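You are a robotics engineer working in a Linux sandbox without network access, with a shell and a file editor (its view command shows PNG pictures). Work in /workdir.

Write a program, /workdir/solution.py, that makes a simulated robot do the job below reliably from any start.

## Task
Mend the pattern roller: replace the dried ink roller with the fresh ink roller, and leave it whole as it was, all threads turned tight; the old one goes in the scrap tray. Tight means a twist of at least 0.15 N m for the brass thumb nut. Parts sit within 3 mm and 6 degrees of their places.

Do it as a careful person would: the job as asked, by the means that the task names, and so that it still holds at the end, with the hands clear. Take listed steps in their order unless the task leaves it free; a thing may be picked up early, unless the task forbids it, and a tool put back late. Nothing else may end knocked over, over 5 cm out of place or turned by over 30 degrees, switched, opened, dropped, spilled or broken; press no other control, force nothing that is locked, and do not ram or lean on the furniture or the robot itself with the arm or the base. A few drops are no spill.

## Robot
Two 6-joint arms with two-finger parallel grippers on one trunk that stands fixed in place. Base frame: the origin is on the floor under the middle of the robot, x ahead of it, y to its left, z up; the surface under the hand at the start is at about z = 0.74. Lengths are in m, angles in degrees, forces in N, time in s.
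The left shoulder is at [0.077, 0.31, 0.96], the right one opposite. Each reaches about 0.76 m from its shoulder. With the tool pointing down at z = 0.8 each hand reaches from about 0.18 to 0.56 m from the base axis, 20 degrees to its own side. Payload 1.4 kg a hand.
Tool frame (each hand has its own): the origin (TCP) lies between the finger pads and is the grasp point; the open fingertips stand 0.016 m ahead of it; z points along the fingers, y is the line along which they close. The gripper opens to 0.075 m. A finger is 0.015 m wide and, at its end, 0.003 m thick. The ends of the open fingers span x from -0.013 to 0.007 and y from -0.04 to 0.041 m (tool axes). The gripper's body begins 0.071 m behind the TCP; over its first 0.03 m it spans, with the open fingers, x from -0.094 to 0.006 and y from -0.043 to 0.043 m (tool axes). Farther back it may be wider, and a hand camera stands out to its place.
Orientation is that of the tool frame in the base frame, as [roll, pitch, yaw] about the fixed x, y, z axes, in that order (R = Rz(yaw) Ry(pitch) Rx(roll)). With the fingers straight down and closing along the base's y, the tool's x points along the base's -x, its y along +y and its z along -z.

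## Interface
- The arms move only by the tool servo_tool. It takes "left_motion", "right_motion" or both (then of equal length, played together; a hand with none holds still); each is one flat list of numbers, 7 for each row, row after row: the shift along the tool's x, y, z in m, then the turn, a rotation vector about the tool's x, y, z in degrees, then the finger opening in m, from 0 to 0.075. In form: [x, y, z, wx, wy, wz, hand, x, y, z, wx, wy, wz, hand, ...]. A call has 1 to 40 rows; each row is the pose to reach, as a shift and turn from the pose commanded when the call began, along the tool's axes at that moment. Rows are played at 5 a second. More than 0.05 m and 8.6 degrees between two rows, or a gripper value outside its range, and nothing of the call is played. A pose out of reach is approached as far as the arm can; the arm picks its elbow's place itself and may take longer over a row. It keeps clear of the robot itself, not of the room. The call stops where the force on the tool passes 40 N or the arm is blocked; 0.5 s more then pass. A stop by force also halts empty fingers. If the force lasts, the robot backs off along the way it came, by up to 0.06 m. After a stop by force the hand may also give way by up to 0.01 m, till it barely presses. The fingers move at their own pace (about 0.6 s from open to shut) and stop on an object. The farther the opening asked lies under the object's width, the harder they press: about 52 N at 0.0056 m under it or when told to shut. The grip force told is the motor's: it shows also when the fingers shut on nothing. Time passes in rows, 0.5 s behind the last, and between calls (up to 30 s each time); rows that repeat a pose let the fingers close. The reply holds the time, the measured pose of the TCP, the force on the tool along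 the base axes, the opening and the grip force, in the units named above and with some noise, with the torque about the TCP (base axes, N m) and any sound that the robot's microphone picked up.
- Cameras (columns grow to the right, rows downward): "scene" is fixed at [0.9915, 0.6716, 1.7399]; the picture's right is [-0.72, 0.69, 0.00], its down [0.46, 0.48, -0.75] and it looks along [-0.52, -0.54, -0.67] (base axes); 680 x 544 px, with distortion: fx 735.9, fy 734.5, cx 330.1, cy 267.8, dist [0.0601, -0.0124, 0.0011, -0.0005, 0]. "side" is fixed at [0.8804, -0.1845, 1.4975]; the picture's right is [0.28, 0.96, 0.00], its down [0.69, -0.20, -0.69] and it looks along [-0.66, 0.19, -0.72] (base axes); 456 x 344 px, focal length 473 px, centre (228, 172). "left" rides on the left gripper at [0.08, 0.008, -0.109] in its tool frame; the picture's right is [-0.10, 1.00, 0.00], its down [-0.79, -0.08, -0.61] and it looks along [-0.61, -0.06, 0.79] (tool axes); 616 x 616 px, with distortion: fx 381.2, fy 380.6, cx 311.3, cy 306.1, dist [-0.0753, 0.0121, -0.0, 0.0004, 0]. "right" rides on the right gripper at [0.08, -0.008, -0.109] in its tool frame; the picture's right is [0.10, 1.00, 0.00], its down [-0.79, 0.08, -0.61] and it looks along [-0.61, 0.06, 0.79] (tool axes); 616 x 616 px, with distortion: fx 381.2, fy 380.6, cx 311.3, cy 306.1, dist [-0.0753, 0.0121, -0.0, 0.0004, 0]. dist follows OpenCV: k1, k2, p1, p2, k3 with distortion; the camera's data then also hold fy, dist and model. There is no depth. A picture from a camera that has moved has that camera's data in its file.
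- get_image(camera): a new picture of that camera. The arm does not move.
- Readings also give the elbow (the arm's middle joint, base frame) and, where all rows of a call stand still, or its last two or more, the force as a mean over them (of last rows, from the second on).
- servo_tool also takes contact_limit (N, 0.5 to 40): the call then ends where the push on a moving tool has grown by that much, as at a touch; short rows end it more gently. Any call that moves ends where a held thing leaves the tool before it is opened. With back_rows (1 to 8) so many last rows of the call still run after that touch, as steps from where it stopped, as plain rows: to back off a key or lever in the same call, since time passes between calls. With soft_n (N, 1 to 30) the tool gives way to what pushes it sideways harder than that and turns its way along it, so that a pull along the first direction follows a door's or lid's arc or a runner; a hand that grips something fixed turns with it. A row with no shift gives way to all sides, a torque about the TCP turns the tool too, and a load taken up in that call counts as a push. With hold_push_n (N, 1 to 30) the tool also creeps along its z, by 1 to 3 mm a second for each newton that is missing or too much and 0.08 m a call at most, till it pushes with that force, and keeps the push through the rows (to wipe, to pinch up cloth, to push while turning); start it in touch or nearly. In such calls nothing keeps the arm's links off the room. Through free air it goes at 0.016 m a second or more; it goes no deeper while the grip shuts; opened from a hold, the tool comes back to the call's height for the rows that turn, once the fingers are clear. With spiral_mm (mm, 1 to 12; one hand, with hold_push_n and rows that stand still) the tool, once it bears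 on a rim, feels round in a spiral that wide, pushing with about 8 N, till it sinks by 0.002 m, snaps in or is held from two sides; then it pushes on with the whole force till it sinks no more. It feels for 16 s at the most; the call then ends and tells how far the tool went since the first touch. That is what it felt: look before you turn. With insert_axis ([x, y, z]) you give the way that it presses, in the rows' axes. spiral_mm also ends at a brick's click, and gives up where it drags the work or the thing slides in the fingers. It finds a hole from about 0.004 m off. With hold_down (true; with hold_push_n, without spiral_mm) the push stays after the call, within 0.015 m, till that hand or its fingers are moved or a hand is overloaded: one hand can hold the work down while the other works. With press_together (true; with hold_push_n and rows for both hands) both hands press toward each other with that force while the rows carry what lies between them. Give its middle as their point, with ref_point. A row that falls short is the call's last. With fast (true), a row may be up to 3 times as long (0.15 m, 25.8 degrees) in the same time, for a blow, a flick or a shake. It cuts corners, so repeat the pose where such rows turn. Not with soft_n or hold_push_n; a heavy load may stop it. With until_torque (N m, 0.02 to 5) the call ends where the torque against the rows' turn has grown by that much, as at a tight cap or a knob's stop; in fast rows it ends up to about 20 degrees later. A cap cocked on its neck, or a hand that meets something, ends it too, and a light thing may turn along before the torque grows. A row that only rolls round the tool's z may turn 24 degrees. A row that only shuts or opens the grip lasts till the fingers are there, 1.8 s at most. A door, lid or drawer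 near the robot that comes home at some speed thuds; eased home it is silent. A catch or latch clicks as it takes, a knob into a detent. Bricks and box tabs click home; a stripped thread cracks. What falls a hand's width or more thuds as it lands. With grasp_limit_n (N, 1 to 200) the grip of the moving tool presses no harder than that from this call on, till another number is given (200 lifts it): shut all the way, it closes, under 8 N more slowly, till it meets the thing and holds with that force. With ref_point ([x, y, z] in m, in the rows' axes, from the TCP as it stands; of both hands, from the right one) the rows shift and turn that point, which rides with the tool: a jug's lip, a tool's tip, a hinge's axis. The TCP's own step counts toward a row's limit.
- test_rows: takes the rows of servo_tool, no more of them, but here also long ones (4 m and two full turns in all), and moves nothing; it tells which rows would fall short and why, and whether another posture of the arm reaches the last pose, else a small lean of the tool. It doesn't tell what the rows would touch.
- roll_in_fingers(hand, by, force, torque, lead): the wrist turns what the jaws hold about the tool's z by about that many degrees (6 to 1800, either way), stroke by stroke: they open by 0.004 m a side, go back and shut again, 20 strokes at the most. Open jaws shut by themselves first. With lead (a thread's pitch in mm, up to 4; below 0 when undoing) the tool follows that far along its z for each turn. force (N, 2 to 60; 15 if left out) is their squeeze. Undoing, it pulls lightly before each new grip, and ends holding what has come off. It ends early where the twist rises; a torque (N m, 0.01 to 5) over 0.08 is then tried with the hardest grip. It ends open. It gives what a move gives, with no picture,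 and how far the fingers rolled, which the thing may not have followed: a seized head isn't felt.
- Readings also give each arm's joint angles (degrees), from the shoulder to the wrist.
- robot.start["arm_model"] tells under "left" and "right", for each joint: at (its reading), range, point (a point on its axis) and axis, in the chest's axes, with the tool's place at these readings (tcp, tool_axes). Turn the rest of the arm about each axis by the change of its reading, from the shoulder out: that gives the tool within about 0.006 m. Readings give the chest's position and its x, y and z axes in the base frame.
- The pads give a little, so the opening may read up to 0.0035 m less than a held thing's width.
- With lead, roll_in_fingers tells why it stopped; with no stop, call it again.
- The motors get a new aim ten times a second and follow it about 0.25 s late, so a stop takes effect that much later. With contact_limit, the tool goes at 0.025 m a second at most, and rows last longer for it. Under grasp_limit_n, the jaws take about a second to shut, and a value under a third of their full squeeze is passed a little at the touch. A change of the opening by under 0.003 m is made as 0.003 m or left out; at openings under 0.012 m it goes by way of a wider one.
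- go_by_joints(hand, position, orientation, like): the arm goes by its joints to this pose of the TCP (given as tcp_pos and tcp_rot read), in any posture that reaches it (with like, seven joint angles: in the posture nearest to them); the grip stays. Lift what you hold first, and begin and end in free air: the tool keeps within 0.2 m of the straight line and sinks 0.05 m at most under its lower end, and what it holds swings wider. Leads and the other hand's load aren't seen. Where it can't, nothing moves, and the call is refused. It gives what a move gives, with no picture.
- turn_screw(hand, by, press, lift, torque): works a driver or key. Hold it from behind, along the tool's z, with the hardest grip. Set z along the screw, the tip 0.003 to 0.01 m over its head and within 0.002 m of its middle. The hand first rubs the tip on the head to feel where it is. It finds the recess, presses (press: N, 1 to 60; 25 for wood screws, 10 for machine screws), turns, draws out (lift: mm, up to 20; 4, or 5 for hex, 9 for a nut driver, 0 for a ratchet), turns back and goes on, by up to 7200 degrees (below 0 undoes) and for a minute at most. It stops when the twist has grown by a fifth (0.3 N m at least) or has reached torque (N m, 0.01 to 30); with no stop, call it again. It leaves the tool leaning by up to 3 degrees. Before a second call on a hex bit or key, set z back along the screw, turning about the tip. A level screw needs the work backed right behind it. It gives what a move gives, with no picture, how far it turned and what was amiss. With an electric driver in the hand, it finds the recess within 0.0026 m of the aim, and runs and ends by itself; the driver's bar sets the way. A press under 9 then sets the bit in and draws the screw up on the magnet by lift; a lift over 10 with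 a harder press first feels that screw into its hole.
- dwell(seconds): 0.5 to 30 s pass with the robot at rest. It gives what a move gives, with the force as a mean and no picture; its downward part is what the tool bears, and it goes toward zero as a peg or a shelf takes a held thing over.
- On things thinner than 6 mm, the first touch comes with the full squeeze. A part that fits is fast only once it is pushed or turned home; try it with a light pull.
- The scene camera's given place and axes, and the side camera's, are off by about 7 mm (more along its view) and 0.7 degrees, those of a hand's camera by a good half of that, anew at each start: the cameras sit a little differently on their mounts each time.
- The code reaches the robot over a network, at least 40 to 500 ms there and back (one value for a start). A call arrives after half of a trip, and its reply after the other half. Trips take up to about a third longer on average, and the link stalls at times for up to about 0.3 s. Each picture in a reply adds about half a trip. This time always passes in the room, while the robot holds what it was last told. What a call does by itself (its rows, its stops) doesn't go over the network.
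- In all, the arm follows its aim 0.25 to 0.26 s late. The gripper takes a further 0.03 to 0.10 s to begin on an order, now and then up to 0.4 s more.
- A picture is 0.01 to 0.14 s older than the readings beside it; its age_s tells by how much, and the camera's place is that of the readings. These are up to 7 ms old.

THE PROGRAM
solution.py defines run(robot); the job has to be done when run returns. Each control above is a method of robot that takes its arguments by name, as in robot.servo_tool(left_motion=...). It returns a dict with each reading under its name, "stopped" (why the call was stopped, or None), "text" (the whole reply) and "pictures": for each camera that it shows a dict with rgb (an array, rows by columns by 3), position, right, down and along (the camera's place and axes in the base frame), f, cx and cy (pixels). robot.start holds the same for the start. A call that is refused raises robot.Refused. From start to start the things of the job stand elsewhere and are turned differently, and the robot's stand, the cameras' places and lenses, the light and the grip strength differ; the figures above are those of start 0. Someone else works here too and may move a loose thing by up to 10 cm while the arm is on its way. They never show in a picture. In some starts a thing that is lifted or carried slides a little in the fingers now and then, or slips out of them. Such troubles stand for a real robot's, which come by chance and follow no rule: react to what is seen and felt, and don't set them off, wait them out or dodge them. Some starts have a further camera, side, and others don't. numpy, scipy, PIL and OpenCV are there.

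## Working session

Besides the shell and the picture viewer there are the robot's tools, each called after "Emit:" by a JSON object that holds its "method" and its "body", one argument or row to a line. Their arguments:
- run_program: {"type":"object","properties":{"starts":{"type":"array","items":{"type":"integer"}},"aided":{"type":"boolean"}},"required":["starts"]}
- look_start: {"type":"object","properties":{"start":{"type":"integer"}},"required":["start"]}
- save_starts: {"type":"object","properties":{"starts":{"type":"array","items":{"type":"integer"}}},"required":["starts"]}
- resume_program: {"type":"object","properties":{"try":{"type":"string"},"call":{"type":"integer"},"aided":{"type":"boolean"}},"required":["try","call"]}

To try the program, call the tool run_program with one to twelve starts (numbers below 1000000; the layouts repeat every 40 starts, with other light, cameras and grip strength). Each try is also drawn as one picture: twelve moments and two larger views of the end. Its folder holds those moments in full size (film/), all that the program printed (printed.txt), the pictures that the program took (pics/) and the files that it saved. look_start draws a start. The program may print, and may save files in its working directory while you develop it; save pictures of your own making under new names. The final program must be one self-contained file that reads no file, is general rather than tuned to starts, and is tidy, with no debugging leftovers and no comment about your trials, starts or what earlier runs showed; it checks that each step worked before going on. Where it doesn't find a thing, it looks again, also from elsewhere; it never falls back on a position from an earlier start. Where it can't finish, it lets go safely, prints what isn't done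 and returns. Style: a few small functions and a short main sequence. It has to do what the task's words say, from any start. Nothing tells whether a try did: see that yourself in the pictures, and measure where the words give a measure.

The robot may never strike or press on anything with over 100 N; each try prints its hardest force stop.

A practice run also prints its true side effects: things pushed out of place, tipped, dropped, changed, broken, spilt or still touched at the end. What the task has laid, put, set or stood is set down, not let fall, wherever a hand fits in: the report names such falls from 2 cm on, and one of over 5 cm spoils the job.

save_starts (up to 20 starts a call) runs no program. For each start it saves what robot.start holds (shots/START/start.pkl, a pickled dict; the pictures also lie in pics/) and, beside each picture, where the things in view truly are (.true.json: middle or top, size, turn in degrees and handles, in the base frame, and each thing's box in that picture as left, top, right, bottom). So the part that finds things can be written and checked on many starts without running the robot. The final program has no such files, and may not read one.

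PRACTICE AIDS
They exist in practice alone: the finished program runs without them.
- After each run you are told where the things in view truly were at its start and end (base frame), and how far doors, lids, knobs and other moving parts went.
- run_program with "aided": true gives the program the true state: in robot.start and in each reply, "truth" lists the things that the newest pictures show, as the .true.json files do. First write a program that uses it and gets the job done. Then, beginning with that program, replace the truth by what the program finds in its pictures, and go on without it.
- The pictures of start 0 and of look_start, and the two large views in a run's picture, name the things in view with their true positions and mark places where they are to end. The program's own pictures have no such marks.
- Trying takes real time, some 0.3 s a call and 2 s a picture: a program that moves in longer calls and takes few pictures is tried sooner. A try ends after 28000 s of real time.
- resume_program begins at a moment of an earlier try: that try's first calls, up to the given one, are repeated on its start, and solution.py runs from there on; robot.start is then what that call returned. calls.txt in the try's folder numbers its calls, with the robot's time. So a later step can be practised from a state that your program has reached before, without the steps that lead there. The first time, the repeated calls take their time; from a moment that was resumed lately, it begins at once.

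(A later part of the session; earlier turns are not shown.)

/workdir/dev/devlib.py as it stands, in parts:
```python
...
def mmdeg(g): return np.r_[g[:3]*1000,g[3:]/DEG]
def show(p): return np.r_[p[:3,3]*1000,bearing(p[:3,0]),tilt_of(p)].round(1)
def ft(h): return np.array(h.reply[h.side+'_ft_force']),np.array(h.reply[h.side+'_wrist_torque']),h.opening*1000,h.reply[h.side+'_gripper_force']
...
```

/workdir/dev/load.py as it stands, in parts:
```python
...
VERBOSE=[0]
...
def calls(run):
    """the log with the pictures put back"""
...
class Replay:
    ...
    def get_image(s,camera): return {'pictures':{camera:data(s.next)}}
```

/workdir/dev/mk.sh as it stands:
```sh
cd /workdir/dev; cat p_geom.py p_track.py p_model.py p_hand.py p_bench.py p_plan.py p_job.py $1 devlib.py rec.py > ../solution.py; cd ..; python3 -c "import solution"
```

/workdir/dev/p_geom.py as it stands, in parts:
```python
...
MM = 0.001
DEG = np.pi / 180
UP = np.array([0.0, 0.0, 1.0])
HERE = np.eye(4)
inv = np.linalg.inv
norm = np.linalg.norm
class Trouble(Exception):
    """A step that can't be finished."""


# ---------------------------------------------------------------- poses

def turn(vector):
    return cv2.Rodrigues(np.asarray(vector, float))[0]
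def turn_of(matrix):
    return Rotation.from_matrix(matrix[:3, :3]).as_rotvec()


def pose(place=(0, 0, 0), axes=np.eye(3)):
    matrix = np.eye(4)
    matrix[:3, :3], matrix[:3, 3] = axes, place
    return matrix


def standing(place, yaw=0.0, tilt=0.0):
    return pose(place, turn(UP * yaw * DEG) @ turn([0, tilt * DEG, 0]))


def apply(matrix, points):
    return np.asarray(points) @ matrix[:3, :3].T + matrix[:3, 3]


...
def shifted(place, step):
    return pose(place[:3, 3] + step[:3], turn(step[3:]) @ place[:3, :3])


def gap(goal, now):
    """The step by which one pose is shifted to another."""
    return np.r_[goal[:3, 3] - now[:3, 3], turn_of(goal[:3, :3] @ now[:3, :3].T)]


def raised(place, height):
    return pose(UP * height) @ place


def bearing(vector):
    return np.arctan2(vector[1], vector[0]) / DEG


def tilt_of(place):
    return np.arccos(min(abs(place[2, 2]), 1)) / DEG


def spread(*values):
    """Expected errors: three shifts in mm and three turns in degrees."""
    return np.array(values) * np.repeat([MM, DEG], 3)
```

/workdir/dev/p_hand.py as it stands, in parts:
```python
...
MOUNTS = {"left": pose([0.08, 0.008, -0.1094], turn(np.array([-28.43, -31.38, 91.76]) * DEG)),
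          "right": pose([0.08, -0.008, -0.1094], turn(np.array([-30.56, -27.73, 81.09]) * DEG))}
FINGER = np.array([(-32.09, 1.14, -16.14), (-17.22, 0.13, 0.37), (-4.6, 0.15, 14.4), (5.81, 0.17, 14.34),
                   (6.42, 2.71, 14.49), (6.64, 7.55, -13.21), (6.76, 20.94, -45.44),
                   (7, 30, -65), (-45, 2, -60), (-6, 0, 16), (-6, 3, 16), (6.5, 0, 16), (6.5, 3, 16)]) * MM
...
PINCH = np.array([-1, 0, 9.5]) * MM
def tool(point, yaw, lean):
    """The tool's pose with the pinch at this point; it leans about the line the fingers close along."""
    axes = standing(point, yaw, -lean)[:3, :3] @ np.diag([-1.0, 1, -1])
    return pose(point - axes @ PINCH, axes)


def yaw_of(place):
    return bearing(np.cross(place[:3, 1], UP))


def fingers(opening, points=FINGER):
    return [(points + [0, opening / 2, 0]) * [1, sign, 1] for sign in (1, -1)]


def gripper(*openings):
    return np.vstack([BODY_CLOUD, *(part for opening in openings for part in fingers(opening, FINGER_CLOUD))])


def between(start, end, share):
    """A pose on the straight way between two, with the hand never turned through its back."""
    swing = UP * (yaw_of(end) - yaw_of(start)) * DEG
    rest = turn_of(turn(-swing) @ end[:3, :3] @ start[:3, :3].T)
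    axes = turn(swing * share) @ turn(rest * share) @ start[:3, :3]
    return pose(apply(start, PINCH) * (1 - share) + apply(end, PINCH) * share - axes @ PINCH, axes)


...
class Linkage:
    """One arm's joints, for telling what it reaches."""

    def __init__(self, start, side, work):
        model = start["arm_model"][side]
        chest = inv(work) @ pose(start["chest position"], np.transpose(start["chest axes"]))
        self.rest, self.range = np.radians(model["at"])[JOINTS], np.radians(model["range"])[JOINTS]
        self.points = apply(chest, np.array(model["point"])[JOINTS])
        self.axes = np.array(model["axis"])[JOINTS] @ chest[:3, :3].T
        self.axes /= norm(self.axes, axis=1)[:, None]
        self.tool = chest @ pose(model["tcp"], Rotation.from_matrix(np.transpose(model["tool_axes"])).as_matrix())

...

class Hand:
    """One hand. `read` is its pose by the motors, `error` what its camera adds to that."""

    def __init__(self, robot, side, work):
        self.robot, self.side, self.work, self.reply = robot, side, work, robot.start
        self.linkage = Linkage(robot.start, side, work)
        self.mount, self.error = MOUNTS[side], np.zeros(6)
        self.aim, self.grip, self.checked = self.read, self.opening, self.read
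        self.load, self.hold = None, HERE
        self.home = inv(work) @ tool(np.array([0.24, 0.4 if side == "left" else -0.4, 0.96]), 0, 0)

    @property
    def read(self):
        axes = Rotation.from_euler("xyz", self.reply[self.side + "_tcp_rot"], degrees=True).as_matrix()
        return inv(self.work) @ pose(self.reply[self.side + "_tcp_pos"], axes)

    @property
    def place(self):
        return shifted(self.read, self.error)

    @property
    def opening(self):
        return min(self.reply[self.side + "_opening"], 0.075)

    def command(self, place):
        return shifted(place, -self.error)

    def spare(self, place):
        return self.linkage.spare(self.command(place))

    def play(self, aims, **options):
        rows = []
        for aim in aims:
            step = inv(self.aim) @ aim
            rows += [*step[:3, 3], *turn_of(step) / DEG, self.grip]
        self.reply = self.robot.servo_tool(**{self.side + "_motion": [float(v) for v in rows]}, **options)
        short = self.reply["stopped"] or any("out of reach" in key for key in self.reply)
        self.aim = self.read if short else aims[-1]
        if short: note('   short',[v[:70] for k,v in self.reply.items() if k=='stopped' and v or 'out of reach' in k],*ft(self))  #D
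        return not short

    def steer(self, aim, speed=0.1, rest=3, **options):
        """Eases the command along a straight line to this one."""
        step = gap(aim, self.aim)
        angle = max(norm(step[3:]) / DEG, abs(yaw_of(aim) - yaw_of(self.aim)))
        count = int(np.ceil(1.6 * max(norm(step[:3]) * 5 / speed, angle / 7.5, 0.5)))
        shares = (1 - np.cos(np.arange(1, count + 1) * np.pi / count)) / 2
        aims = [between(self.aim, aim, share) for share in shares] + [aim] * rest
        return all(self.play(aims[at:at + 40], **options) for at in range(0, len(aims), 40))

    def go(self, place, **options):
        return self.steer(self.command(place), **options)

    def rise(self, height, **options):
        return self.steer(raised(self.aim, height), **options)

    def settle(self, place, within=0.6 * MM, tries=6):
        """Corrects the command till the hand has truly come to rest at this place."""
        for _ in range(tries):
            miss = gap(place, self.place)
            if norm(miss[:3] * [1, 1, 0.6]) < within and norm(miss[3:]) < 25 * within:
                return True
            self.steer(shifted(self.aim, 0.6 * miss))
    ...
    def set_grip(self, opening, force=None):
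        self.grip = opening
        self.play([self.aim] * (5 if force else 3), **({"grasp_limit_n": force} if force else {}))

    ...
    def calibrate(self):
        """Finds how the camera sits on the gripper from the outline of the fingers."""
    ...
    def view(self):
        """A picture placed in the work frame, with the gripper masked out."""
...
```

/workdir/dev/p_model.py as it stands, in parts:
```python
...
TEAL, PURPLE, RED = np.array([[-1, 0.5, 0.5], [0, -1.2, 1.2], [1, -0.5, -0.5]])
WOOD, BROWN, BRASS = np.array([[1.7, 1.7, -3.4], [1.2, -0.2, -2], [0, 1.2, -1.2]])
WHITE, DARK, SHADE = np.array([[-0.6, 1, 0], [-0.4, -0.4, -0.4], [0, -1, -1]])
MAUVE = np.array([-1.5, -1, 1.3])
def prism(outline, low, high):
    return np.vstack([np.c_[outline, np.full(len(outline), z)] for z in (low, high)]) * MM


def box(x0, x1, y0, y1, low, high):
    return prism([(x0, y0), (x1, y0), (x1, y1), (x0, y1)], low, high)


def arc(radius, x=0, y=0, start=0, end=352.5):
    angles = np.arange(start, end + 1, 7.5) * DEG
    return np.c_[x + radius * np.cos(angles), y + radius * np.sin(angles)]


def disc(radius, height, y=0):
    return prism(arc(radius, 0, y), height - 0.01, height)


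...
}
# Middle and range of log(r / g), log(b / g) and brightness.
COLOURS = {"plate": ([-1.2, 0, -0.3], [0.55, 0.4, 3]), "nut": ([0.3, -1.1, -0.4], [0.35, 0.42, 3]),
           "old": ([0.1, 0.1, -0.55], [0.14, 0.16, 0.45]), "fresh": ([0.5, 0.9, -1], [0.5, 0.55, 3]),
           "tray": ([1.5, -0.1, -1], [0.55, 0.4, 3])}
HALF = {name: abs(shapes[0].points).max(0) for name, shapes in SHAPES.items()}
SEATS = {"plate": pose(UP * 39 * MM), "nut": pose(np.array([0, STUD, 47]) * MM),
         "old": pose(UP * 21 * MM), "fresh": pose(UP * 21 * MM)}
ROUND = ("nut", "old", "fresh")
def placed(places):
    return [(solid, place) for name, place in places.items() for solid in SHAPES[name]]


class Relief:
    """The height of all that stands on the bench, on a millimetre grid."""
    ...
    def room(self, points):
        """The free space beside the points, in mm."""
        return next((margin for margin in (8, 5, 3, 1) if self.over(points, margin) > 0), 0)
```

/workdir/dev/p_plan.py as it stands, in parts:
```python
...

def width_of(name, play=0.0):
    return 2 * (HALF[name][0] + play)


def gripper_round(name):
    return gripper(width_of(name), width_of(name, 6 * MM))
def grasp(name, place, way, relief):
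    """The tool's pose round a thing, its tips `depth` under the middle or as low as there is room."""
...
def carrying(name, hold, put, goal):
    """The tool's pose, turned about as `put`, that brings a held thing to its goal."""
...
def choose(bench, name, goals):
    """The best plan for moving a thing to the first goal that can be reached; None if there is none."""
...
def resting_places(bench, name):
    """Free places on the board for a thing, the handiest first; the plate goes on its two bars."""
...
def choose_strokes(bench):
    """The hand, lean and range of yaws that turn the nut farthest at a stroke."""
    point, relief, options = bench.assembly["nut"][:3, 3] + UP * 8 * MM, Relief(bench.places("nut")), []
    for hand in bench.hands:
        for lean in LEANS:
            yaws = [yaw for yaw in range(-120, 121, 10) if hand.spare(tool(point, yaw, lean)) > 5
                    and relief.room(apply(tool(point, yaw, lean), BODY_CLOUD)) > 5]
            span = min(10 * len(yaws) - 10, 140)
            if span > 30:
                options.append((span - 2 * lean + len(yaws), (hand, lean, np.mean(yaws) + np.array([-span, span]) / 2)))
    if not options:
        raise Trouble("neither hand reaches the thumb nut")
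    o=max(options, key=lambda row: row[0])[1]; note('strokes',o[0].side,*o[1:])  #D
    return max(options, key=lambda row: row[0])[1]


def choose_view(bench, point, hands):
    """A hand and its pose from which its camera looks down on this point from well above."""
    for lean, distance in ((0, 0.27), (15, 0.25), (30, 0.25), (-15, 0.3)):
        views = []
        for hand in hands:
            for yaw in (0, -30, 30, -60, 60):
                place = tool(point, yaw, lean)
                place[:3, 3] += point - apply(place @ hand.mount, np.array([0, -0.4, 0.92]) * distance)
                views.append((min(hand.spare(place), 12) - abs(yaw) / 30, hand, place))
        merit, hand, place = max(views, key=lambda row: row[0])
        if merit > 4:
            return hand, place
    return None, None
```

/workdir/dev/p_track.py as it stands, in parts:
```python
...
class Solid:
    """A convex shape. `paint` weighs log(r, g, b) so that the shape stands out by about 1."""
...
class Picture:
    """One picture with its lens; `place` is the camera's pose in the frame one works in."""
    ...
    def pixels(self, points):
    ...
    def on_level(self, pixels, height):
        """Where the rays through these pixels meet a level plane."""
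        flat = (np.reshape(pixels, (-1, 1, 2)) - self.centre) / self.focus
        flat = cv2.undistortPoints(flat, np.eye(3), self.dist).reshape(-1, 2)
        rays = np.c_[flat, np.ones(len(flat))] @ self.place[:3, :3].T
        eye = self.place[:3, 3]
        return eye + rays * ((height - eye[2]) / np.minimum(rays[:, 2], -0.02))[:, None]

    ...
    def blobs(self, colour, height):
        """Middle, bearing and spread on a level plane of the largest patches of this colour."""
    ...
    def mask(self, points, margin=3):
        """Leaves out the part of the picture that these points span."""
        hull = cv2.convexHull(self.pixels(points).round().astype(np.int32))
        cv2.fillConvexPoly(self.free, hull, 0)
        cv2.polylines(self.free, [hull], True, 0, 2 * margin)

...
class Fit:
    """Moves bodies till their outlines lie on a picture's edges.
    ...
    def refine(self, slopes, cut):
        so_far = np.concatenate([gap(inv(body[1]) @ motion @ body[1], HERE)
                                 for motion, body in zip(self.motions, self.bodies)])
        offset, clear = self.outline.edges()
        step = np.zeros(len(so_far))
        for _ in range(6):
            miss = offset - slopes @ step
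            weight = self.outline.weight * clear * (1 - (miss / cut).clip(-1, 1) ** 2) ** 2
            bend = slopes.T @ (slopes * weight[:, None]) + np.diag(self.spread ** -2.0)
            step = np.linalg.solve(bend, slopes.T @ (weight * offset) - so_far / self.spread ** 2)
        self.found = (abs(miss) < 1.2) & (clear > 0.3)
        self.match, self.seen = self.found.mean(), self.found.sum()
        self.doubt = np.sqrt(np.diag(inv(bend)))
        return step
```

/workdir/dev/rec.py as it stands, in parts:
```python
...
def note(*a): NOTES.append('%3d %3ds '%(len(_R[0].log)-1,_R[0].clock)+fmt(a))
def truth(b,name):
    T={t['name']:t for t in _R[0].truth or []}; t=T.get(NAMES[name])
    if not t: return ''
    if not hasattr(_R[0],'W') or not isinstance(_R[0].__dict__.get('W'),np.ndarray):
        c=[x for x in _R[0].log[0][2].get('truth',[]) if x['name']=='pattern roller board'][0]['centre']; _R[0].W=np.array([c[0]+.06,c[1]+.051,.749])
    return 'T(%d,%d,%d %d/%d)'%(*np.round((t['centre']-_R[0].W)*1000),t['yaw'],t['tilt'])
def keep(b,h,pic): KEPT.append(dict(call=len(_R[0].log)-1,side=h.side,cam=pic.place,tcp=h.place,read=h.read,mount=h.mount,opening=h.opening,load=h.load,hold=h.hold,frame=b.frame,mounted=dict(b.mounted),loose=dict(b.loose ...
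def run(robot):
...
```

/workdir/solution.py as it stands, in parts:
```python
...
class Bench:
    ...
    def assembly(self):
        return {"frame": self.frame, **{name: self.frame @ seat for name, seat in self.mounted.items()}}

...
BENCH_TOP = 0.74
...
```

View /workdir/v/m.png

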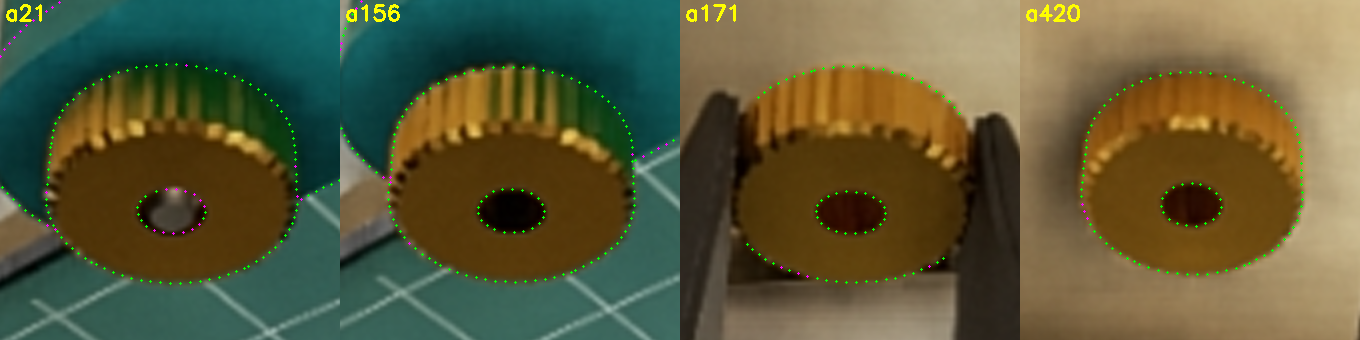

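```bash
cd /workdir/dev; python3 - <<'E'
import re
s=open('p_model.py').read()
a=s.index('def disc('); b=s.index('# Middle and range')
s=s[:a]+'''def lathe(*rings, y=0):
    """A round shape from pairs of radius and height."""
    return np.vstack([prism(arc(radius, 0, y), height - 0.01, height) for radius, height in rings])


def roller(paint):
    body = lathe(*((radius, side * z) for side in (-1, 1) for radius, z in ((14.5, 11.1), (13.3, 12.3), (7, 12.7))))
    return [Solid(body, paint), *(Solid(lathe((radius, z)), colour) for z in (-12.75, 12.75)
                                  for radius, colour in ((7.1, -1.5 * DARK), (4.35, DARK)))]


TABLE = -9 * MM
STUD, WHEEL = -44.7, 43.9
CHEEK = np.vstack([arc(8, 8, 51.7, 0, 90), arc(8, -8, 51.7, 90, 180), arc(16, 0, -48.7, 180, 360)])
SQUARE = np.vstack([arc(12, 30.7 * x, 30.7 * y, start, start + 90)
                    for x, y, start in ((1, 1, 0), (-1, 1, 90), (-1, -1, 180), (1, -1, 270))])
POSTS = {"nut": Solid(lathe((3.1, 36), (3.1, 51), (2, 52.8), y=STUD), -TEAL),
         "fresh": Solid(lathe((4.05, 6), (4.05, 35)), -TEAL)}
SHAPES = {
    "board": [Solid(box(-160, 39.7, -271.2, 168.8, -9, 0), WOOD, 0.3),
              Solid(prism(arc(3.5, -80.3, 119.2), 0, 11), BROWN, 2),
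              *(Solid(box(-115.3, -65.5, y, y + 6.7, 0, 7.7), BROWN) for y in (-74.9, 5.4)),
              *(Solid(box(x, x + 7.7, y, y + 17.6, 0, 7.4), BROWN) for x in (-24.4, 16.7) for y in (-55.3, 33.1))],
    "frame": [Solid(lathe((25.2, 33.5), y=WHEEL), WHITE), Solid(lathe((28.5, 8), (28.5, 33), y=WHEEL)),
              Solid(prism(CHEEK, 0, 6), TEAL, 0.5), Solid(box(-13, 13, -58.8, -32.5, 6, 36)),
              Solid(box(-13, 13, -156, -58, 8, 34)), Solid(box(-10, 10, 59, 68, 0, 7.4)), *POSTS.values(),
              *(Solid(lathe((2.5, 34), (2.5, 41.5), (1.5, 43.5), y=y)) for y in (0, WHEEL))],
    "plate": [Solid(prism(CHEEK, -3, 3), TEAL),
              *(Solid(lathe((radius, 3), y=y), SHADE, 2) for radius, y in ((3.45, STUD), (3, 0), (3, WHEEL)))],
    "nut": [Solid(lathe((7, -5), (11.1, -3.4), (11.9, -2.6), (11.9, 4.2), (11.1, 5)), BRASS),
            Solid(lathe((3.23, 5.02)), DARK)],
    "old": roller(MAUVE),
    "fresh": roller(PURPLE),
    "tray": [Solid(np.vstack([prism(SQUARE * 0.95, -12, -11), prism(SQUARE, 8.5, 9.5)]), RED, hollow=True),
             Solid(prism(SQUARE * 0.9, -12, -8)),
             *(Solid(box(*sides, 4, 9.5)) for near in (-42, 38)
               for sides in ((near, near + 4, -35, 35), (-35, 35, near, near + 4)))],
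}
'''+s[b:]
s=s.replace('np.array([0, STUD, 47])','np.array([0, STUD, 47.3])')
open('p_model.py','w').write(s)

s=open('p_track.py').read()
s=s.replace("        self.doubt = np.sqrt(np.diag(inv(bend)))\n","")
open('p_track.py','w').write(s)

s=open('p_geom.py').read()
s=s.replace('''    """A step that can't be finished."""
''','''    """A step that can't be finished."""


class Slip(Exception):
    """The load has left the fingers."""
''')
open('p_geom.py','w').write(s)

s=open('p_hand.py').read()
s=s.replace('''    def __init__(self, start, side, work):
        model = start["arm_model"][side]
        chest = inv(work) @ pose(''','''    def __init__(self, start, side):
        model = start["arm_model"][side]
        chest = pose(''')
a=s.index('class Hand:'); b=s.index('    def steer(')
s=s[:a]+'''class Hand:
    """One hand. `read` is its pose by the motors, `error` what its camera adds to that, `aim` its command."""

    def __init__(self, bench, side):
        self.bench, self.robot, self.side, self.reply = bench, bench.robot, side, bench.robot.start
        self.linkage = Linkage(self.reply, side)
        self.mount, self.error = MOUNTS[side], np.zeros(6)
        self.sent, self.grip, self.checked = bench.work @ self.read, self.opening, None
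        self.load, self.hold = None, HERE

    @property
    def read(self):
        axes = Rotation.from_euler("xyz", self.reply[self.side + "_tcp_rot"], degrees=True).as_matrix()
        return inv(self.bench.work) @ pose(self.reply[self.side + "_tcp_pos"], axes)

    @property
    def place(self):
        return shifted(self.read, self.error)

    @property
    def aim(self):
        return inv(self.bench.work) @ self.sent

    @property
    def home(self):
        return inv(self.bench.work) @ tool(np.array([0.24, 0.4 if self.side == "left" else -0.4, 0.96]), 0, 0)

    @property
    def opening(self):
        return min(self.reply[self.side + "_opening"], 0.075)

    def holds(self, name):
        return -4.5 * MM < self.opening - width_of(name) < 3.5 * MM

    def command(self, place):
        return shifted(place, -self.error)

    def spare(self, place):
        return self.linkage.spare(self.bench.work @ self.command(place))

    def play(self, aims, **options):
        """Runs the command through these poses; False if the call was cut short."""
        rows = []
        for aim in aims:
            step = inv(self.aim) @ aim
            rows += [*step[:3, 3], *turn_of(step) / DEG, self.grip]
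        self.reply = self.robot.servo_tool(**{self.side + "_motion": [float(v) for v in rows]}, **options)
        short = self.reply["stopped"] or any("out of reach" in key for key in self.reply)
        self.sent = self.bench.work @ (self.read if short else aims[-1])
        if short: note('   short',[v[:150] for k,v in self.reply.items() if k=='stopped' and v or 'out of reach' in k],*ft(self))  #D
        if self.load and not self.holds(self.load):
            raise Slip
        return not short

'''+s[b:]
s=s.replace('''def gripper(*openings):''','''def width_of(name, play=0.0):
    return 2 * (HALF[name][0] + play)


def gripper(*openings):''')
open('p_hand.py','w').write(s)

s=open('p_plan.py').read()
s=s.replace('''def width_of(name, play=0.0):
    return 2 * (HALF[name][0] + play)


''','')
s=s.replace("span = min(10 * len(yaws) - 10, 140)","span = min(10 * len(yaws) - 10, 180)")
open('p_plan.py','w').write(s)
E
cat > p_bench.py <<'E'
# ---------------------------------------------------------------- finding things

def find_board(picture, level):
    """The work frame in the picture's own frame, found from the teal side plate."""
    solids, best = placed({"board": HERE, "frame": HERE, **{name: SEATS[name] for name in ("plate", "nut")}}), (0, None)
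    for middle, axis, size in picture.blobs(COLOURS["plate"], level + 33 * MM):
        for yaw in (axis - 90, axis + 90) if 18 * MM < size < 55 * MM else ():
            guess = standing(middle, yaw) @ pose(np.array([0, 5, -33]) * MM)
            reach = int(picture.focus[0] * 0.025 / norm(middle - picture.place[:3, 3]))
            fit = Fit(picture, [([(solid, guess @ place) for solid, place in solids], guess,
                                 spread(10, 10, 5, 2, 2, 5))], reach)
            if fit.seen > 60 and fit.match > max(0.5, best[0]):
                best = fit.match, fit.motions[0] @ guess
    note('board',best[0])  #D
    return best[1]


def upended(name, place):
    """The same pose of a thing that is alike both ways up, with its z not pointing down."""
    if place[2, 2] < 0:
        place = place @ standing((0, 0, 0), 0, 180)
    return standing(place[:3, 3], bearing(place[:3, 2]), tilt_of(place)) if name in ROUND else place


class Bench:
    """What is known of the work: `mounted` parts are placed on the frame, `loose` ones on the bench."""

    def __init__(self, robot):
        self.robot, self.frame, self.loose = robot, HERE, {}
        self.mounted = {name: SEATS[name] for name in ("old", "plate", "nut")}
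        self.cameras = [name for name in ("scene", "side") if name in robot.start["pictures"]]
        self.work = pose([0.42, 0, BENCH_TOP - TABLE])
        self.hands = [Hand(self, side) for side in ("left", "right")]

    def places(self, *without):
        places = {"board": HERE, "frame": self.frame, **self.loose,
                  **{name: self.frame @ seat for name, seat in self.mounted.items()}}
        return {name: place for name, place in places.items() if name not in without}

    def register(self, picture, pivot, doubt, slack=1):
        """Places the picture by the board and the frame; the frame has some play in its cleats."""
        frame, others = self.places("board", *self.loose, *ROUND), self.places("board", "frame", "plate")
        for scale in (doubt, 2 * doubt + 1):
            fit = Fit(picture, [(placed({"board": HERE}), pivot, scale * spread(1.5, 1.5, 1.5, 0.5, 0.5, 0.5)),
                                (placed(frame), self.frame, slack * spread(0.6, 0.8, 0, 0, 0, 0.4))],
                      int(8 * scale), placed({**others, **self.loose}))
            note('   fit',scale,fit.match,fit.seen)  #D
            if fit.match > 0.55 and fit.seen > 40:
                picture.place, self.frame = inv(fit.motions[0]) @ picture.place, fit.motions[1] @ self.frame
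                return True
        return False

    def look(self, hand):
        """A picture of the hand's camera; it also tells where the hand, the frame and the load are."""
        picture = hand.view()
        if hand.load:
            self.check_load(hand, picture)
        step = gap(hand.read, hand.checked)
        ok = False  #D
        if self.register(picture, hand.place, min(1 + norm(step[:3]) * 15 + norm(step[3:]), 3)):
            hand.error, hand.checked = gap(picture.place @ inv(hand.mount), hand.read), hand.read
            ok = True  #D
        note('look' if ok else 'BLIND',hand.side,mmdeg(hand.error),'pinch',apply(hand.place,PINCH)*1000,'frame',mmdeg(gap(self.frame,HERE))[[0,1,5]]); keep(self,hand,picture)  #D
        return picture

    def check_load(self, hand, picture):
        """Follows a thing that slides in the fingers, and masks it out of the picture."""
        solids, pivot = placed({hand.load: hand.place @ hand.hold}), hand.place @ pose(PINCH)
        fits = [Fit(picture, [(solids, pivot, spread(0.5 * scale, 0.4, 0.5 * scale, 0.5, 1.5 * scale, 0.5))], 4 * scale)
                for scale in (1, 6)]
        fit = fits[int(fits[1].match > fits[0].match + 0.05)]
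        if fit.match > 0.55:
            hand.hold = inv(hand.place) @ fit.motions[0] @ hand.place @ hand.hold
        note('   load',hand.load,fits[0].match,fits[1].match,fit.seen,mmdeg(gap(inv(pivot)@fit.motions[0]@pivot,HERE)),'tilt',tilt_of(hand.place@hand.hold))  #D
        picture.mask(apply(hand.place @ hand.hold, SHAPES[hand.load][0].points))

    def fit(self, picture, name, guess, doubt, reach=0.0):
        """How well a thing's outline fits up to `reach` from this guess, and its pose there."""
        reach = int(min(picture.focus[0] * reach / norm(guess[:3, 3] - picture.place[:3, 3]), 40))
        fit = Fit(picture, [(placed({name: guess}), pose(guess[:3, 3]), doubt)], reach, placed(self.places(name)))
        return fit.match * (fit.seen > 12), fit.motions[0] @ guess

    def measure(self, picture, name, guess, reach):
        """Fits a loose thing; what is about level is set on its support."""
        match, place = self.fit(picture, name, guess, spread(6, 6, 4, 8, 8, 10), reach)
        place = upended(name, place)
        if match < 0.45:
            return 0, place
        relief, level = Relief(self.places(name)), standing(place[:3, 3], bearing(place[:3, 0]))
        drop = relief.over(apply(level, SHAPES[name][0].cloud * [0.7, 0.7, 1]))
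        if tilt_of(place) < 20 and abs(drop) < 10 * MM:
            level[:3, 3] = picture.on_level(picture.pixels(place[:3, 3]), place[2, 3] - drop)[0]
            firm = self.fit(picture, name, level, spread(2, 2, 0, 0, 0, 3))
            if firm[0] > match - 0.1:
                return firm
        return match * (drop < 25 * MM and place[2, 3] > TABLE - 10 * MM) * 0.95, place

    def track(self, picture, name):
        """Whether a loose thing is still about where it was; its pose is brought up to date."""
        match, place = self.measure(picture, name, self.loose[name], 8 * MM) if name in self.loose else (0, None)
        if name in self.loose: note('   track',name,match,show(place),truth(self,name))  #D
        if match > 0.6:
            self.loose[name] = place
        return match > 0.6

    def spot(self, picture, name):
        """Whether a loose thing shows anywhere in the picture; its pose is brought up to date."""
        best, size = (0.6, None), HALF[name].max()
        for middle, axis, width in picture.blobs(COLOURS[name], HALF[name][2]):
            if norm(middle) > 0.5 or not 0.3 * size < width < 1.3 * size:
                continue
            turns = {"plate": [(axis - 90, 0), (axis + 90, 0)], "tray": [(yaw, 0) for yaw in (0, 22, 45, 67)]}
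            for yaw, tilt in turns.get(name, [(0, 0)] + [(yaw, 90) for yaw in range(0, 180, 30)]):
                best = max(best, self.measure(picture, name, standing(middle, yaw, tilt), 15 * MM), key=lambda x: x[0])
        if best[1] is not None:
            self.loose[name] = best[1]
            note('   spot',name,best[0],show(best[1]),truth(self,name))  #D
        return best[1] is not None

    def seated(self, picture, name, seat, rise=1.5 * MM):
        """Whether a part is on its pins, within `rise` of this seat; it then counts as mounted."""
        match, place = self.fit(picture, name, self.frame @ seat, spread(0.3, 0.3, 2, 0.5, 0.5, 0.3), 3 * MM)
        off = gap(place, self.frame @ seat)
        note('   seated',name,match,mmdeg(off),'z',place[2,3]*1000,truth(self,name),truth(self,'frame'))  #D
        if match < 0.55 or norm(off[:2]) > 1.5 * MM or abs(off[2]) > rise or tilt_of(place) > 2.5:
            return False
        self.loose.pop(name, None)
        self.mounted[name] = raised(seat, off[2] * (name == "nut"))
        return True

    def overlook(self, camera):
        """A picture of a fixed camera, placed in the work frame."""
        picture = Picture(self.robot.get_image(camera=camera)["pictures"][camera])
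        picture.place = inv(self.work) @ picture.place
        self.register(picture, HERE, 3, slack=0)
        return picture


E
cat >> p_model.py <<'E'
E
sed -i 's/^TABLE = -9 \* MM/BENCH_TOP, TABLE = 0.74, -9 * MM/' p_model.py
cat > p_job.py <<'E'
# ---------------------------------------------------------------- moving about and looking

LOOKOUTS = np.array([[-6, 0, 0], [-6, -16, 0], [-6, 16, 0], [-18, -10, 0], [-18, 10, 0], [6, -10, 0], [6, 10, 0],
                     [-8, -32, 0], [-8, 28, 0]]) / 100


def travel(bench, hand, goal):
    """Takes the hand, and what it holds, to a pose; the other hand makes room."""
    for other in bench.hands:
        if other is not hand and norm(gap(other.home, other.place)[:3]) > 0.04:
            cross(bench, other, other.home)
    cross(bench, hand, goal)


def cross(bench, hand, goal):
    """Goes to a pose by the lowest way that clears all things on the bench."""
    relief, points = Relief(bench.places()), gripper(hand.opening, hand.grip)
    if hand.load:
        points = np.vstack([points, apply(hand.hold, SHAPES[hand.load][0].cloud)])
    heights = [apply(end, PINCH)[2] for end in (hand.place, goal)]
    start, end = raised(hand.place, -heights[0]), raised(goal, -heights[1])
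    level = 7 * MM - min(relief.over(apply(between(start, end, share), points), 10) for share in np.linspace(0, 1, 40))
    level, speed = level + 15 * MM * (not hand.load), 0.1 if hand.load else 0.2
    if heights[0] < level:
        hand.go(raised(start, level), speed=speed, rest=0)
    if heights[1] < level:
        hand.go(raised(end, level), speed=speed, rest=2)
    hand.go(goal, speed=speed if heights[1] >= level else 0.06, rest=4)


def meet(bench, hand):
    """Shows a hand the board and returns where its camera sees it."""
    for point in np.vstack([[-0.05, 0, 0], LOOKOUTS]):
        place = choose_view(point, [hand])[1]
        if place is not None:
            travel(bench, hand, place)
            board = find_board(hand.view(), 0) if hand.calibrate() else None
            if board is not None:
                return board
    raise Trouble(f"the {hand.side} hand's camera can't make out the pattern roller")


def begin(bench):
    """Finds the board, and how far each hand truly is from where its motors read."""
    found = (find_board(Picture(bench.robot.start["pictures"][name]), bench.work[2, 3]) for name in bench.cameras)
    board = next((place for place in found if place is not None), None)
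    if board is None:
        board = bench.work @ meet(bench, bench.hands[1])
    bench.work = standing([*board[:2, 3], bench.work[2, 3]], bearing(board[:3, 0]))
    for hand in bench.hands:
        board = meet(bench, hand)
        hand.error, hand.checked = gap(inv(board) @ hand.place, hand.read), hand.read
        picture = bench.look(hand)
        for name in ("fresh", "tray"):
            if not bench.track(picture, name):
                bench.spot(picture, name)


def survey(bench):
    """Looks from afar whether the things that were loose from the start have been moved."""
    picture = bench.overlook("scene")
    for name in {"fresh", "tray"} - set(bench.mounted):
        before = bench.loose.get(name)
        if (bench.track(picture, name) or bench.spot(picture, name)) and before is not None:
            if norm(gap(bench.loose[name], before)[:3]) < 20 * MM:
                bench.loose[name] = before


def seek(bench, name):
    """Looks for a thing from above, first where it was, and with the fixed cameras."""
    last = bench.loose.pop(name, HERE)[:3, 3]
    for point in np.vstack([last * [1, 1, 0], LOOKOUTS]):
        hand, place = choose_view(point, [hand for hand in bench.hands if hand.load] or bench.hands)
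        if hand:
            travel(bench, hand, place)
            if bench.spot(bench.look(hand), name):
                return
        if any(bench.spot(bench.overlook(camera), name) for camera in bench.cameras):
            return
    raise Trouble(f"the {TITLES[name]} is nowhere to be seen")


# ---------------------------------------------------------------- taking and putting

TITLES = {"nut": "thumb nut", "plate": "side plate", "old": "dried roller", "fresh": "fresh roller", "tray": "scrap tray"}
SQUEEZE = {"nut": 25, "plate": 30, "old": 20, "fresh": 20}
ENTRY = {"nut": 58 * MM, "plate": 56 * MM, "old": 56.5 * MM, "fresh": 56.5 * MM}
PLACES = {**SEATS, "nut": raised(SEATS["nut"], 6 * MM)}


def approach(bench, name, plan):
    """Brings the open fingers round a thing in steps, looking at each; False if it isn't there."""
    hand = plan.hand
    hand.grip = width_of(name, 7 * MM)
    for step, height in enumerate((40 * MM, 2 * HALF[name][2] + 8 * MM, 0)):
        before = bench.places()[name]
        take = raised(grasp(name, before, plan.way, Relief(bench.places(name)))[0], height)
        if not step:
            travel(bench, hand, take)
        elif not hand.go(take, speed=0.025, contact_limit=12):
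            hand.rise(30 * MM)
            return False
        picture = bench.look(hand)
        if name in bench.loose:
            if not bench.track(picture, name) and height:
                seek(bench, name)
                return False
            after = bench.loose[name]
            if norm(gap(after, before)[:3]) > 12 * MM or abs(tilt_of(after) - tilt_of(before)) > 10:
                return False
    hand.settle(grasp(name, bench.places()[name], plan.way, Relief(bench.places(name)))[0], 0.9 * MM)
    return True


def pick(bench, name, plan):
    """Takes a thing and lifts it clear; False if that failed."""
    hand = plan.hand
    if not approach(bench, name, plan):
        return False
    hand.set_grip(0, SQUEEZE[name])
    note('gripped',name,*ft(hand))  #D
    if not hand.holds(name):
        release(bench, hand, name)
        return False
    bench.track(bench.look(hand), name)
    place = bench.places()[name]
    hand.load, hand.hold = name, inv(hand.place) @ place
    note('hold',name,mmdeg(gap(place,pose(apply(hand.place,PINCH))))[:3])  #D
    bench.mounted.pop(name, None)
    bench.loose.pop(name, None)
    hand.rise(ENTRY[name] - place[2, 3] + 6 * MM if on_frame(place) else 10 * MM, speed=0.025)
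    return True


def release(bench, hand, name):
    """Opens the fingers and lifts them clear; what they held is taken to lie where it is."""
    if hand.load:
        bench.loose[name], hand.load = upended(name, hand.place @ hand.hold), None
    hand.set_grip(width_of(name, 5 * MM))
    hand.rise(35 * MM, speed=0.05)


def carry(bench, plan, goal, height):
    """Brings the load over its goal and looks."""
    hand = plan.hand
    travel(bench, hand, raised(carrying(hand.load, hand.hold, plan.put, goal), height))
    return bench.look(hand)


def set_down(bench, name, plan):
    hand = plan.hand
    carry(bench, plan, plan.goal, 25 * MM)
    put = carrying(name, hand.hold, plan.put, plan.goal)
    hand.go(raised(put, 8 * MM), speed=0.03, rest=1, contact_limit=8)
    hand.go(raised(put, -6 * MM), speed=0.012, rest=2, contact_limit=4)
    note('down',show(hand.place@hand.hold))  #D


def tray_floor(bench):
    return pose(bench.loose["tray"][:3, 3] + UP * 5 * MM)


def lay_in_tray(bench, name, plan):
    for _ in range(4):
        goal = tray_floor(bench)
        if not bench.track(carry(bench, plan, goal, 25 * MM), "tray"):
            seek(bench, "tray")
        elif norm(gap(tray_floor(bench), goal)[:3]) < 15 * MM:
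            return set_down(bench, name, plan._replace(goal=tray_floor(bench)))
    raise Trouble("the scrap tray can't be reached")


def align(bench, plan, seat, height):
    """Steers the load by the hand's camera till it stands right over its seat."""
    hand = plan.hand
    for _ in range(12):
        bench.look(hand)
        miss = gap(raised(carrying(hand.load, hand.hold, plan.put, bench.frame @ seat), height), hand.place)
        note('  align',mmdeg(miss),truth(bench,hand.load))  #D
        if norm(miss[:2]) < 0.45 * MM and abs(miss[2]) < 2 * MM and norm(miss[3:] * [0.4, 0.4, 1]) < 0.35 * DEG:
            return
        hand.steer(shifted(hand.aim, miss * [0.7, 0.7, 0.5, 0.7, 0.7, 0.7]), speed=0.03)


def slide_on(bench, name, plan):
    """Lowers the load onto its pins."""
    hand, seat = plan.hand, PLACES[name]
    over = ENTRY[name] - seat[2, 3]
    picture = carry(bench, plan, bench.frame @ seat, over + 14 * MM)
    if name in POSTS:
        post = Fit(picture, [([(POSTS[name], bench.frame)], bench.frame, spread(0.5, 0.5, 0, 0, 0, 0))], 0,
                   placed(bench.places("frame")))
        note('post',post.match,post.seen,mmdeg(gap(post.motions[0]@bench.frame,bench.frame))[:2])  #D
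        seat = inv(bench.frame) @ post.motions[0] @ bench.frame @ seat if post.match > 0.5 else seat
    for _ in range(5):
        hand.go(raised(carrying(name, hand.hold, plan.put, bench.frame @ seat), over + 5 * MM), speed=0.02)
        align(bench, plan, seat, over + 3 * MM)
        hand.rise(-over - 9 * MM, speed=0.012, contact_limit=6)
        bench.look(hand)
        off = gap(hand.place @ hand.hold, bench.frame @ seat)
        note('lowered',mmdeg(off),*ft(hand),truth(bench,name),truth(bench,'frame'))  #D
        if off[2] < 1.5 * MM:
            return
        hand.rise(over - off[2] + 4 * MM, speed=0.02)


def on_frame(place):
    return abs(place[0, 3]) < 32 * MM and -160 * MM < place[1, 3] < 80 * MM


def deliver(bench, name, goals, put, done):
    """Takes a thing to one of its goals, by way of the board if need be, till it is seen to be there."""
    for _ in range(10):
        if name not in bench.places():
            seek(bench, name)
        if done():
            return
        survey(bench)
        upright = tilt_of(bench.places()[name]) < 6 or put is not slide_on
        direct = choose(bench, name, goals()) if upright else None
        plan = direct or choose(bench, name, resting_places(bench, name))
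        if plan is None:
            raise Trouble(f"the {TITLES[name]} is out of reach")
        try:
            if not pick(bench, name, plan):
                continue
            (put if direct else set_down)(bench, name, plan)
        except Slip:
            note('SLIP',name,truth(bench,name))  #D
            print(f"The {TITLES[name]} slipped out of the fingers.")
        release(bench, plan.hand, name)
        picture = bench.look(plan.hand)
        if not (direct and put is slide_on and bench.seated(picture, name, PLACES[name]) or bench.track(picture, name)):
            seek(bench, name)
    raise Trouble(f"the {TITLES[name]} could not be brought to its place")


def set_aside(bench, name):
    deliver(bench, name, lambda: resting_places(bench, name), set_down,
            lambda: name in bench.loose and not on_frame(bench.loose[name]))


def scrap(bench, name):
    def in_tray():
        if "tray" not in bench.loose:
            seek(bench, "tray")
        return (abs(apply(inv(bench.loose["tray"]), bench.places()[name][:3, 3])) < [30 * MM, 30 * MM, 14 * MM]).all()

    deliver(bench, name, lambda: [tray_floor(bench)], lay_in_tray, in_tray)


def mount(bench, name):
    deliver(bench, name, lambda: [bench.frame @ PLACES[name]], slide_on, lambda: name in bench.mounted)


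# ---------------------------------------------------------------- the thumb nut

def nut_height(bench, hand):
    """Measures how far the nut has risen on its stud."""
    bench.seated(bench.look(hand), "nut", bench.mounted["nut"], 3 * MM)
    return bench.mounted["nut"][2, 3] - SEATS["nut"][2, 3]


def round_nut(bench, yaw, lean, height=0.0):
    middle = bench.places()["nut"][:3, 3]
    place = tool(middle, yaw, lean)
    return raised(place, height + middle[2] - 2.8 * MM - apply(place, FINGER)[:, 2].min())


def swing(bench, hand, lean, start, end, step, height=0.0, rest=0, **options):
    yaws = [*np.linspace(start, end, 2 + int(abs(end - start) // step))[1:], *[end] * rest]
    return hand.play([hand.command(round_nut(bench, yaw, lean, height)) for yaw in yaws], **options)


def reach_nut(bench, hand, lean, yaw):
    hand.grip = width_of("nut", 9 * MM)
    travel(bench, hand, round_nut(bench, yaw, lean, 30 * MM))
    bench.look(hand)
    hand.go(round_nut(bench, yaw, lean, 10 * MM), speed=0.04)


def stroke(bench, hand, lean, start, end, squeeze, **options):
    """Turns the nut from one yaw to another and goes back open; False if the turn was cut short."""
    hand.go(round_nut(bench, start, lean), speed=0.025, rest=2)
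    hand.settle(round_nut(bench, start, lean), 1.5 * MM, 2)
    hand.set_grip(0, squeeze)
    before = ft(hand)  #D
    whole = swing(bench, hand, lean, start, end, 8, **options)
    note('stroke',whole,yaw_of(hand.place),*before,'->',*ft(hand))  #D
    hand.set_grip(width_of("nut", 9 * MM))
    swing(bench, hand, lean, yaw_of(hand.place), start, 20, 1.5 * MM, rest=3, fast=True)
    return whole


def unscrew(bench):
    hand, lean, (low, high) = choose_strokes(bench)
    reach_nut(bench, hand, lean, low)
    heights, count = [], int(np.ceil(350 / (high - low)))
    for _ in range(60):
        heights.append(nut_height(bench, hand))
        if len(heights) > count and heights[-1] > 4.5 * MM and heights[-1] - heights[-1 - count] < 0.5 * MM:
            return
        stroke(bench, hand, lean, low, high, 25)
    raise Trouble("the thumb nut does not come off")


def tighten(bench):
    hand, lean, (low, high) = choose_strokes(bench)
    reach_nut(bench, hand, lean, high)
    for _ in range(18):
        nut_height(bench, hand)
        if not stroke(bench, hand, lean, high, low, 12, until_torque=0.15):
            break
    hand.rise(30 * MM)
    nut_height(bench, hand)


# ---------------------------------------------------------------- the job

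def run(robot):
    bench = Bench(robot)
    begin(bench)
    unscrew(bench)
    set_aside(bench, "nut")
    set_aside(bench, "plate")
    scrap(bench, "old")
    mount(bench, "fresh")
    mount(bench, "plate")
    mount(bench, "nut")
    tighten(bench)
    for hand in bench.hands:
        cross(bench, hand, hand.home)
E
python3 - <<'E'
s=open('/workdir/dev/p_plan.py').read()
s=s.replace('bench.assembly["nut"]','bench.places()["nut"]').replace('def choose_view(bench, point, hands)','def choose_view(point, hands)')
open('/workdir/dev/p_plan.py','w').write(s)
s=open('/workdir/dev/rec.py').read()
s=s.replace("loose=dict(b.loose),work=b.work))","loose=dict(b.loose),work=b.work,hands=[{k:v for k,v in x.__dict__.items() if k in('mount','error','sent','grip','checked','load','hold')} for x in b.hands]))")
open('/workdir/dev/rec.py','w').write(s)
E
./mk.sh
cat > t22.py <<'E'
from ba2 import *
# replay of looks of a run with the present code
import sys
run=sys.argv[1]; cs=set(map(int,sys.argv[2:]))
L=calls(run); K=pickle.load(open(glob.glob('/workdir/runs/'+run+'*')[0]+'/kept.pkl','rb'))
VERBOSE[0]=1
R=Replay(L[0][2]); b=Bench(R)
for k in K:
    if cs and k['call'] not in cs: continue
    b.work,b.frame,b.mounted,b.loose=k['work'],k['frame'],dict(k['mounted']),dict(k['loose'])
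    h=b.hands[k['side']=='right']; h.reply=L[k['call']][2]; h.mount=k['mount']; h.error=gap(k['tcp'],k['read']); h.checked=h.read; h.load=k['load']; h.hold=k['hold']
    R.next=L[k['call']][2]['pictures'][k['side']]
    print('---',k['call']); pic=b.look(h)
    for n in list(b.loose): b.track(pic,n)
    for n in list(b.mounted): b.seated(pic,n,b.mounted[n],3*MM)
E
sed -i 's/^exec(open(.\/workdir\/dev\/devlib.py.).read())/&/' load.py; python3 t22.py 011 14 100 161 171 176 193 204 216 221 229 233 237 249 | cut -c1-170
```

```text
Traceback (most recent call last):
  File "/workdir/dev/t22.py", line 11, in <module>
    h=b.hands[k['side']=='right']; h.reply=L[k['call']][2]; h.mount=k['mount']; h.error=gap(k['tcp'],k['read']); h.checked=h.read; h.load=k['load']; h.hold=k['hold']
                                                                                                                           ^^^^^^
  File "p_hand.py", line 103, in read
    axes = Rotation.from_euler("xyz", self.reply[self.side + "_tcp_rot"], degrees=True).as_matrix()
                                      ~~~~~~~~~~^^^^^^^^^^^^^^^^^^^^^^^^
KeyError: 'right_tcp_rot'
```

```bash
cd /workdir/dev; sed -i "s/h.reply=L\[k\['call'\]\]\[2\];/h.reply=[l[2] for l in L[:k['call']] if l[0]!='get_image'][-1];/" t22.py; python3 t22.py 011 14 100 161 171 176 193 204 216 221 229 233 237 249 | cut -c1-170
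```

```text
--- 14
   fit 1.00 0.86 675
look right [ -4.72 -15.88  -1.45  -0.81   0.25   0.85] pinch [  0.14 -44.38  63.14] frame [0.15 0.47 0.07]
   track fresh 0 [  0.3 122.3  12.5 -98.5   0. ] 
   seated old 0.00 [0. 0. 0. 0. 0. 0.] z 21.00  
   seated plate 0.81 [-0.17  0.1   0.2   0.07  0.12  0.01] z 39.20  
   seated nut 0.76 [ 0.    0.17 -0.23 -0.08 -0.1  -0.  ] z 46.77  
--- 100
   fit 1.00 0.76 582
look right [ -4.   -17.12  -1.59  -0.84   0.31   0.64] pinch [  1.23 -42.95  57.5 ] frame [-0.1   1.02  0.91]
   track fresh 0 [  0.3 122.3  12.5 -98.5   0. ] 
   seated old 0.00 [ 0. -0. -0.  0.  0. -0.] z 21.00  
   seated plate 0.72 [-0.01  0.03 -0.05 -0.05 -0.17 -0.11] z 38.95  
   seated nut 0.98 [-0.06  0.08  1.09  0.01 -0.   -0.  ] z 51.04  
--- 161
   fit 1.00 0.70 420
look right [ -4.78 -16.64  -2.04  -1.1   -0.04   0.64] pinch [ -2.75 -42.91  71.46] frame [-0.41  1.01  0.56]
   track fresh 0 [  0.3 122.3  12.5 -98.5   0. ] 
   seated old 0.00 [-0.11  0.   -3.06  0.    0.02 -0.  ] z 17.94  
   seated plate 0.73 [-0.07  0.01  0.06 -0.03 -0.25 -0.04] z 39.06  
   seated nut 0.97 [-0.05 -0.08  0.98 -0.07 -0.01  0.  ] z 53.34  
--- 171
   load nut 0.95 0.93 70 [ 0.13  0.1  -0.18  0.01 -2.03  0.  ] tilt 0.54
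   fit 1.00 0.67 384
look right [ -4.69 -16.49  -1.25  -0.95  -0.24   0.75] pinch [ -51.65 -110.76   34.13] frame [-0.58  1.09  0.58]
   track fresh 0 [  0.3 122.3  12.5 -98.5   0. ] 
   seated old 0.46 [ 0.17 -0.41 -3.51 -0.03 -0.06 -0.01] z 17.49  
   seated plate 0.55 [-0.01 -0.    0.05  0.02 -0.37 -0.08] z 39.05  
--- 176
   fit 1.00 0.66 375
look right [ -4.22 -17.95  -1.89  -0.91  -0.06   0.56] pinch [ -52.05 -109.49   40.34] frame [-0.51  0.96  0.77]
   track fresh 0 [  0.3 122.3  12.5 -98.5   0. ] 
   track nut 0.95 [ -50.9 -110.4    5.   -25.7    0. ] 
   seated old 0.46 [ 0.16 -0.41 -3.38 -0.   -0.06  0.01] z 17.62  
   seated plate 0.51 [-0.05  0.03  0.1   0.08 -0.29 -0.06] z 39.10  
--- 193
   load plate 0.95 0.95 275 [-0.09 -0.01  0.02 -0.08  0.01  0.03] tilt 0.37
   fit 1.00 0.87 471
look right [ -3.58 -17.    -1.33  -0.84  -0.55   0.64] pinch [-89.7  -33.37  39.57] frame [0.29 1.31 0.67]
   track fresh 0 [  0.3 122.3  12.5 -98.5   0. ] 
   track nut 0.61 [ -51.  -110.9    5.  -114.8    0. ] 
   seated old 0.39 [-0.03 -0.02 -0.62 -0.1  -0.14  0.  ] z 20.38  
--- 204
   fit 1.00 0.88 604
look right [ -3.73 -15.89  -2.09  -0.91  -0.31   0.77] pinch [ 3.87  0.68 64.5 ] frame [-0.15  0.92  0.76]
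   track fresh 0.98 [ -0.1 123.   12.7  90.7   0. ] 
   track nut 0 [ -56.3 -109.9    8.4  174.6   16.1] 
   track plate 0.98 [-89.3 -30.6  10.7   0.2   0. ] 
   track tray 0 [ -71.4 -209.9    8.1    1.6    2.9] 
   seated old 0.35 [-0.08  0.04 -1.07 -0.   -0.31  0.  ] z 19.93  
--- 216
   load old 0.61 0.82 131 [ 3.51 -0.46 -5.34 -0.18 -0.31  0.09] tilt 0.67
   fit 1.00 0.96 371
look right [ -4.96 -15.64  -0.18  -1.08  -0.82   0.62] pinch [ -74.47 -208.83   45.06] frame [-0.06  0.94  0.94]
   track fresh 0 [  0.3 122.3  12.5 -98.5   0. ] 
   track nut 1.00 [ -50.9 -110.2    5.   174.     0. ] 
   track plate 0.99 [-89.3 -30.8  10.7   0.1   0. ] 
   track tray 0.80 [ -76.1 -217.    13.4   -0.3    0.7] 
--- 221
   fit 1.00 0.96 407
look right [ -4.81 -16.63  -0.48  -0.96  -0.52   0.52] pinch [ -71.67 -215.42   54.9 ] frame [-0.06  0.94  0.94]
   track fresh 0 [  0.3 122.3  12.5 -98.5   0. ] 
   track nut 0.95 [ -50.8 -110.2    5.   148.4    0. ] 
   track plate 0.99 [-89.3 -30.5  10.7   0.    0. ] 
   track tray 0.80 [ -75.8 -216.6   13.4   -0.2    0.3] 
   track old 0.65 [ -70.1 -216.3   18.4  112.     0. ] 
--- 229
   fit 1.00 0.90 301
look left [ -2.69 -18.47   1.55  -1.97  -3.44  -0.75] pinch [  2.93 124.73  17.93] frame [0.4 1.  0.6]
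   track fresh 0.98 [  0.1 122.6  12.7  61.    0. ] 
   track nut 0 [ -56.3 -109.9    8.4  174.6   16.1] 
   track plate 0 [-89.3 -31.   10.7   0.1   0. ] 
   track tray 0 [ -71.4 -209.9    8.1    1.6    2.9] 
   track old 0 [ -70.3 -213.7   15.1 -172.     0. ] 
--- 233
   fit 1.00 0.92 303
look left [ -2.67 -18.75   1.19  -1.84  -3.3   -0.82] pinch [  1.27 121.24  14.78] frame [0.5  1.37 0.57]
   track fresh 0.92 [  1.2 122.7  12.7  80.    0. ] 
   track nut 0 [ -56.3 -109.9    8.4  174.6   16.1] 
   track plate 0 [-89.3 -31.   10.7   0.1   0. ] 
   track tray 0 [ -71.4 -209.9    8.1    1.6    2.9] 
   track old 0 [ -70.3 -213.7   15.1 -172.     0. ] 
--- 237
   load fresh 0.62 0.92 151 [ 3.42  0.28 -5.46 -0.01 -0.24 -0.02] tilt 2.33
   fit 1.00 0.96 635
look left [ -4.52 -21.25   1.31  -2.12  -3.24  -0.93] pinch [ 2.87 -2.1  73.84] frame [-0.08  0.65  0.74]
   track nut 0 [ -47.7 -109.     8.3 -156.1   11.7] 
   track plate 0.98 [-89.6 -31.   10.7   0.1   0. ] 
   track tray 0 [ -73.4 -209.9    8.1   -1.6    3.6] 
   track old 0 [ -70.3 -213.7   15.1 -172.     0. ] 
--- 249
   load fresh 0.55 0.84 138 [ 3.4   0.39 -5.43 -0.1  -0.37 -0.01] tilt 0.49
   fit 1.00 0.94 494
look left [ -4.91 -21.66   0.76  -2.15  -3.19  -0.96] pinch [ 0.52  4.59 59.46] frame [-0.05  0.63  0.71]
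   track nut 0 [ -56.3 -109.9    8.4  174.6   16.1] 
   track plate 0.99 [-89.5 -31.   10.7   0.1   0. ] 
   track tray 0 [ -71.4 -209.9    8.1    1.6    2.9] 
   track old 0 [ -70.3 -213.7   15.1 -172.     0. ] 
```

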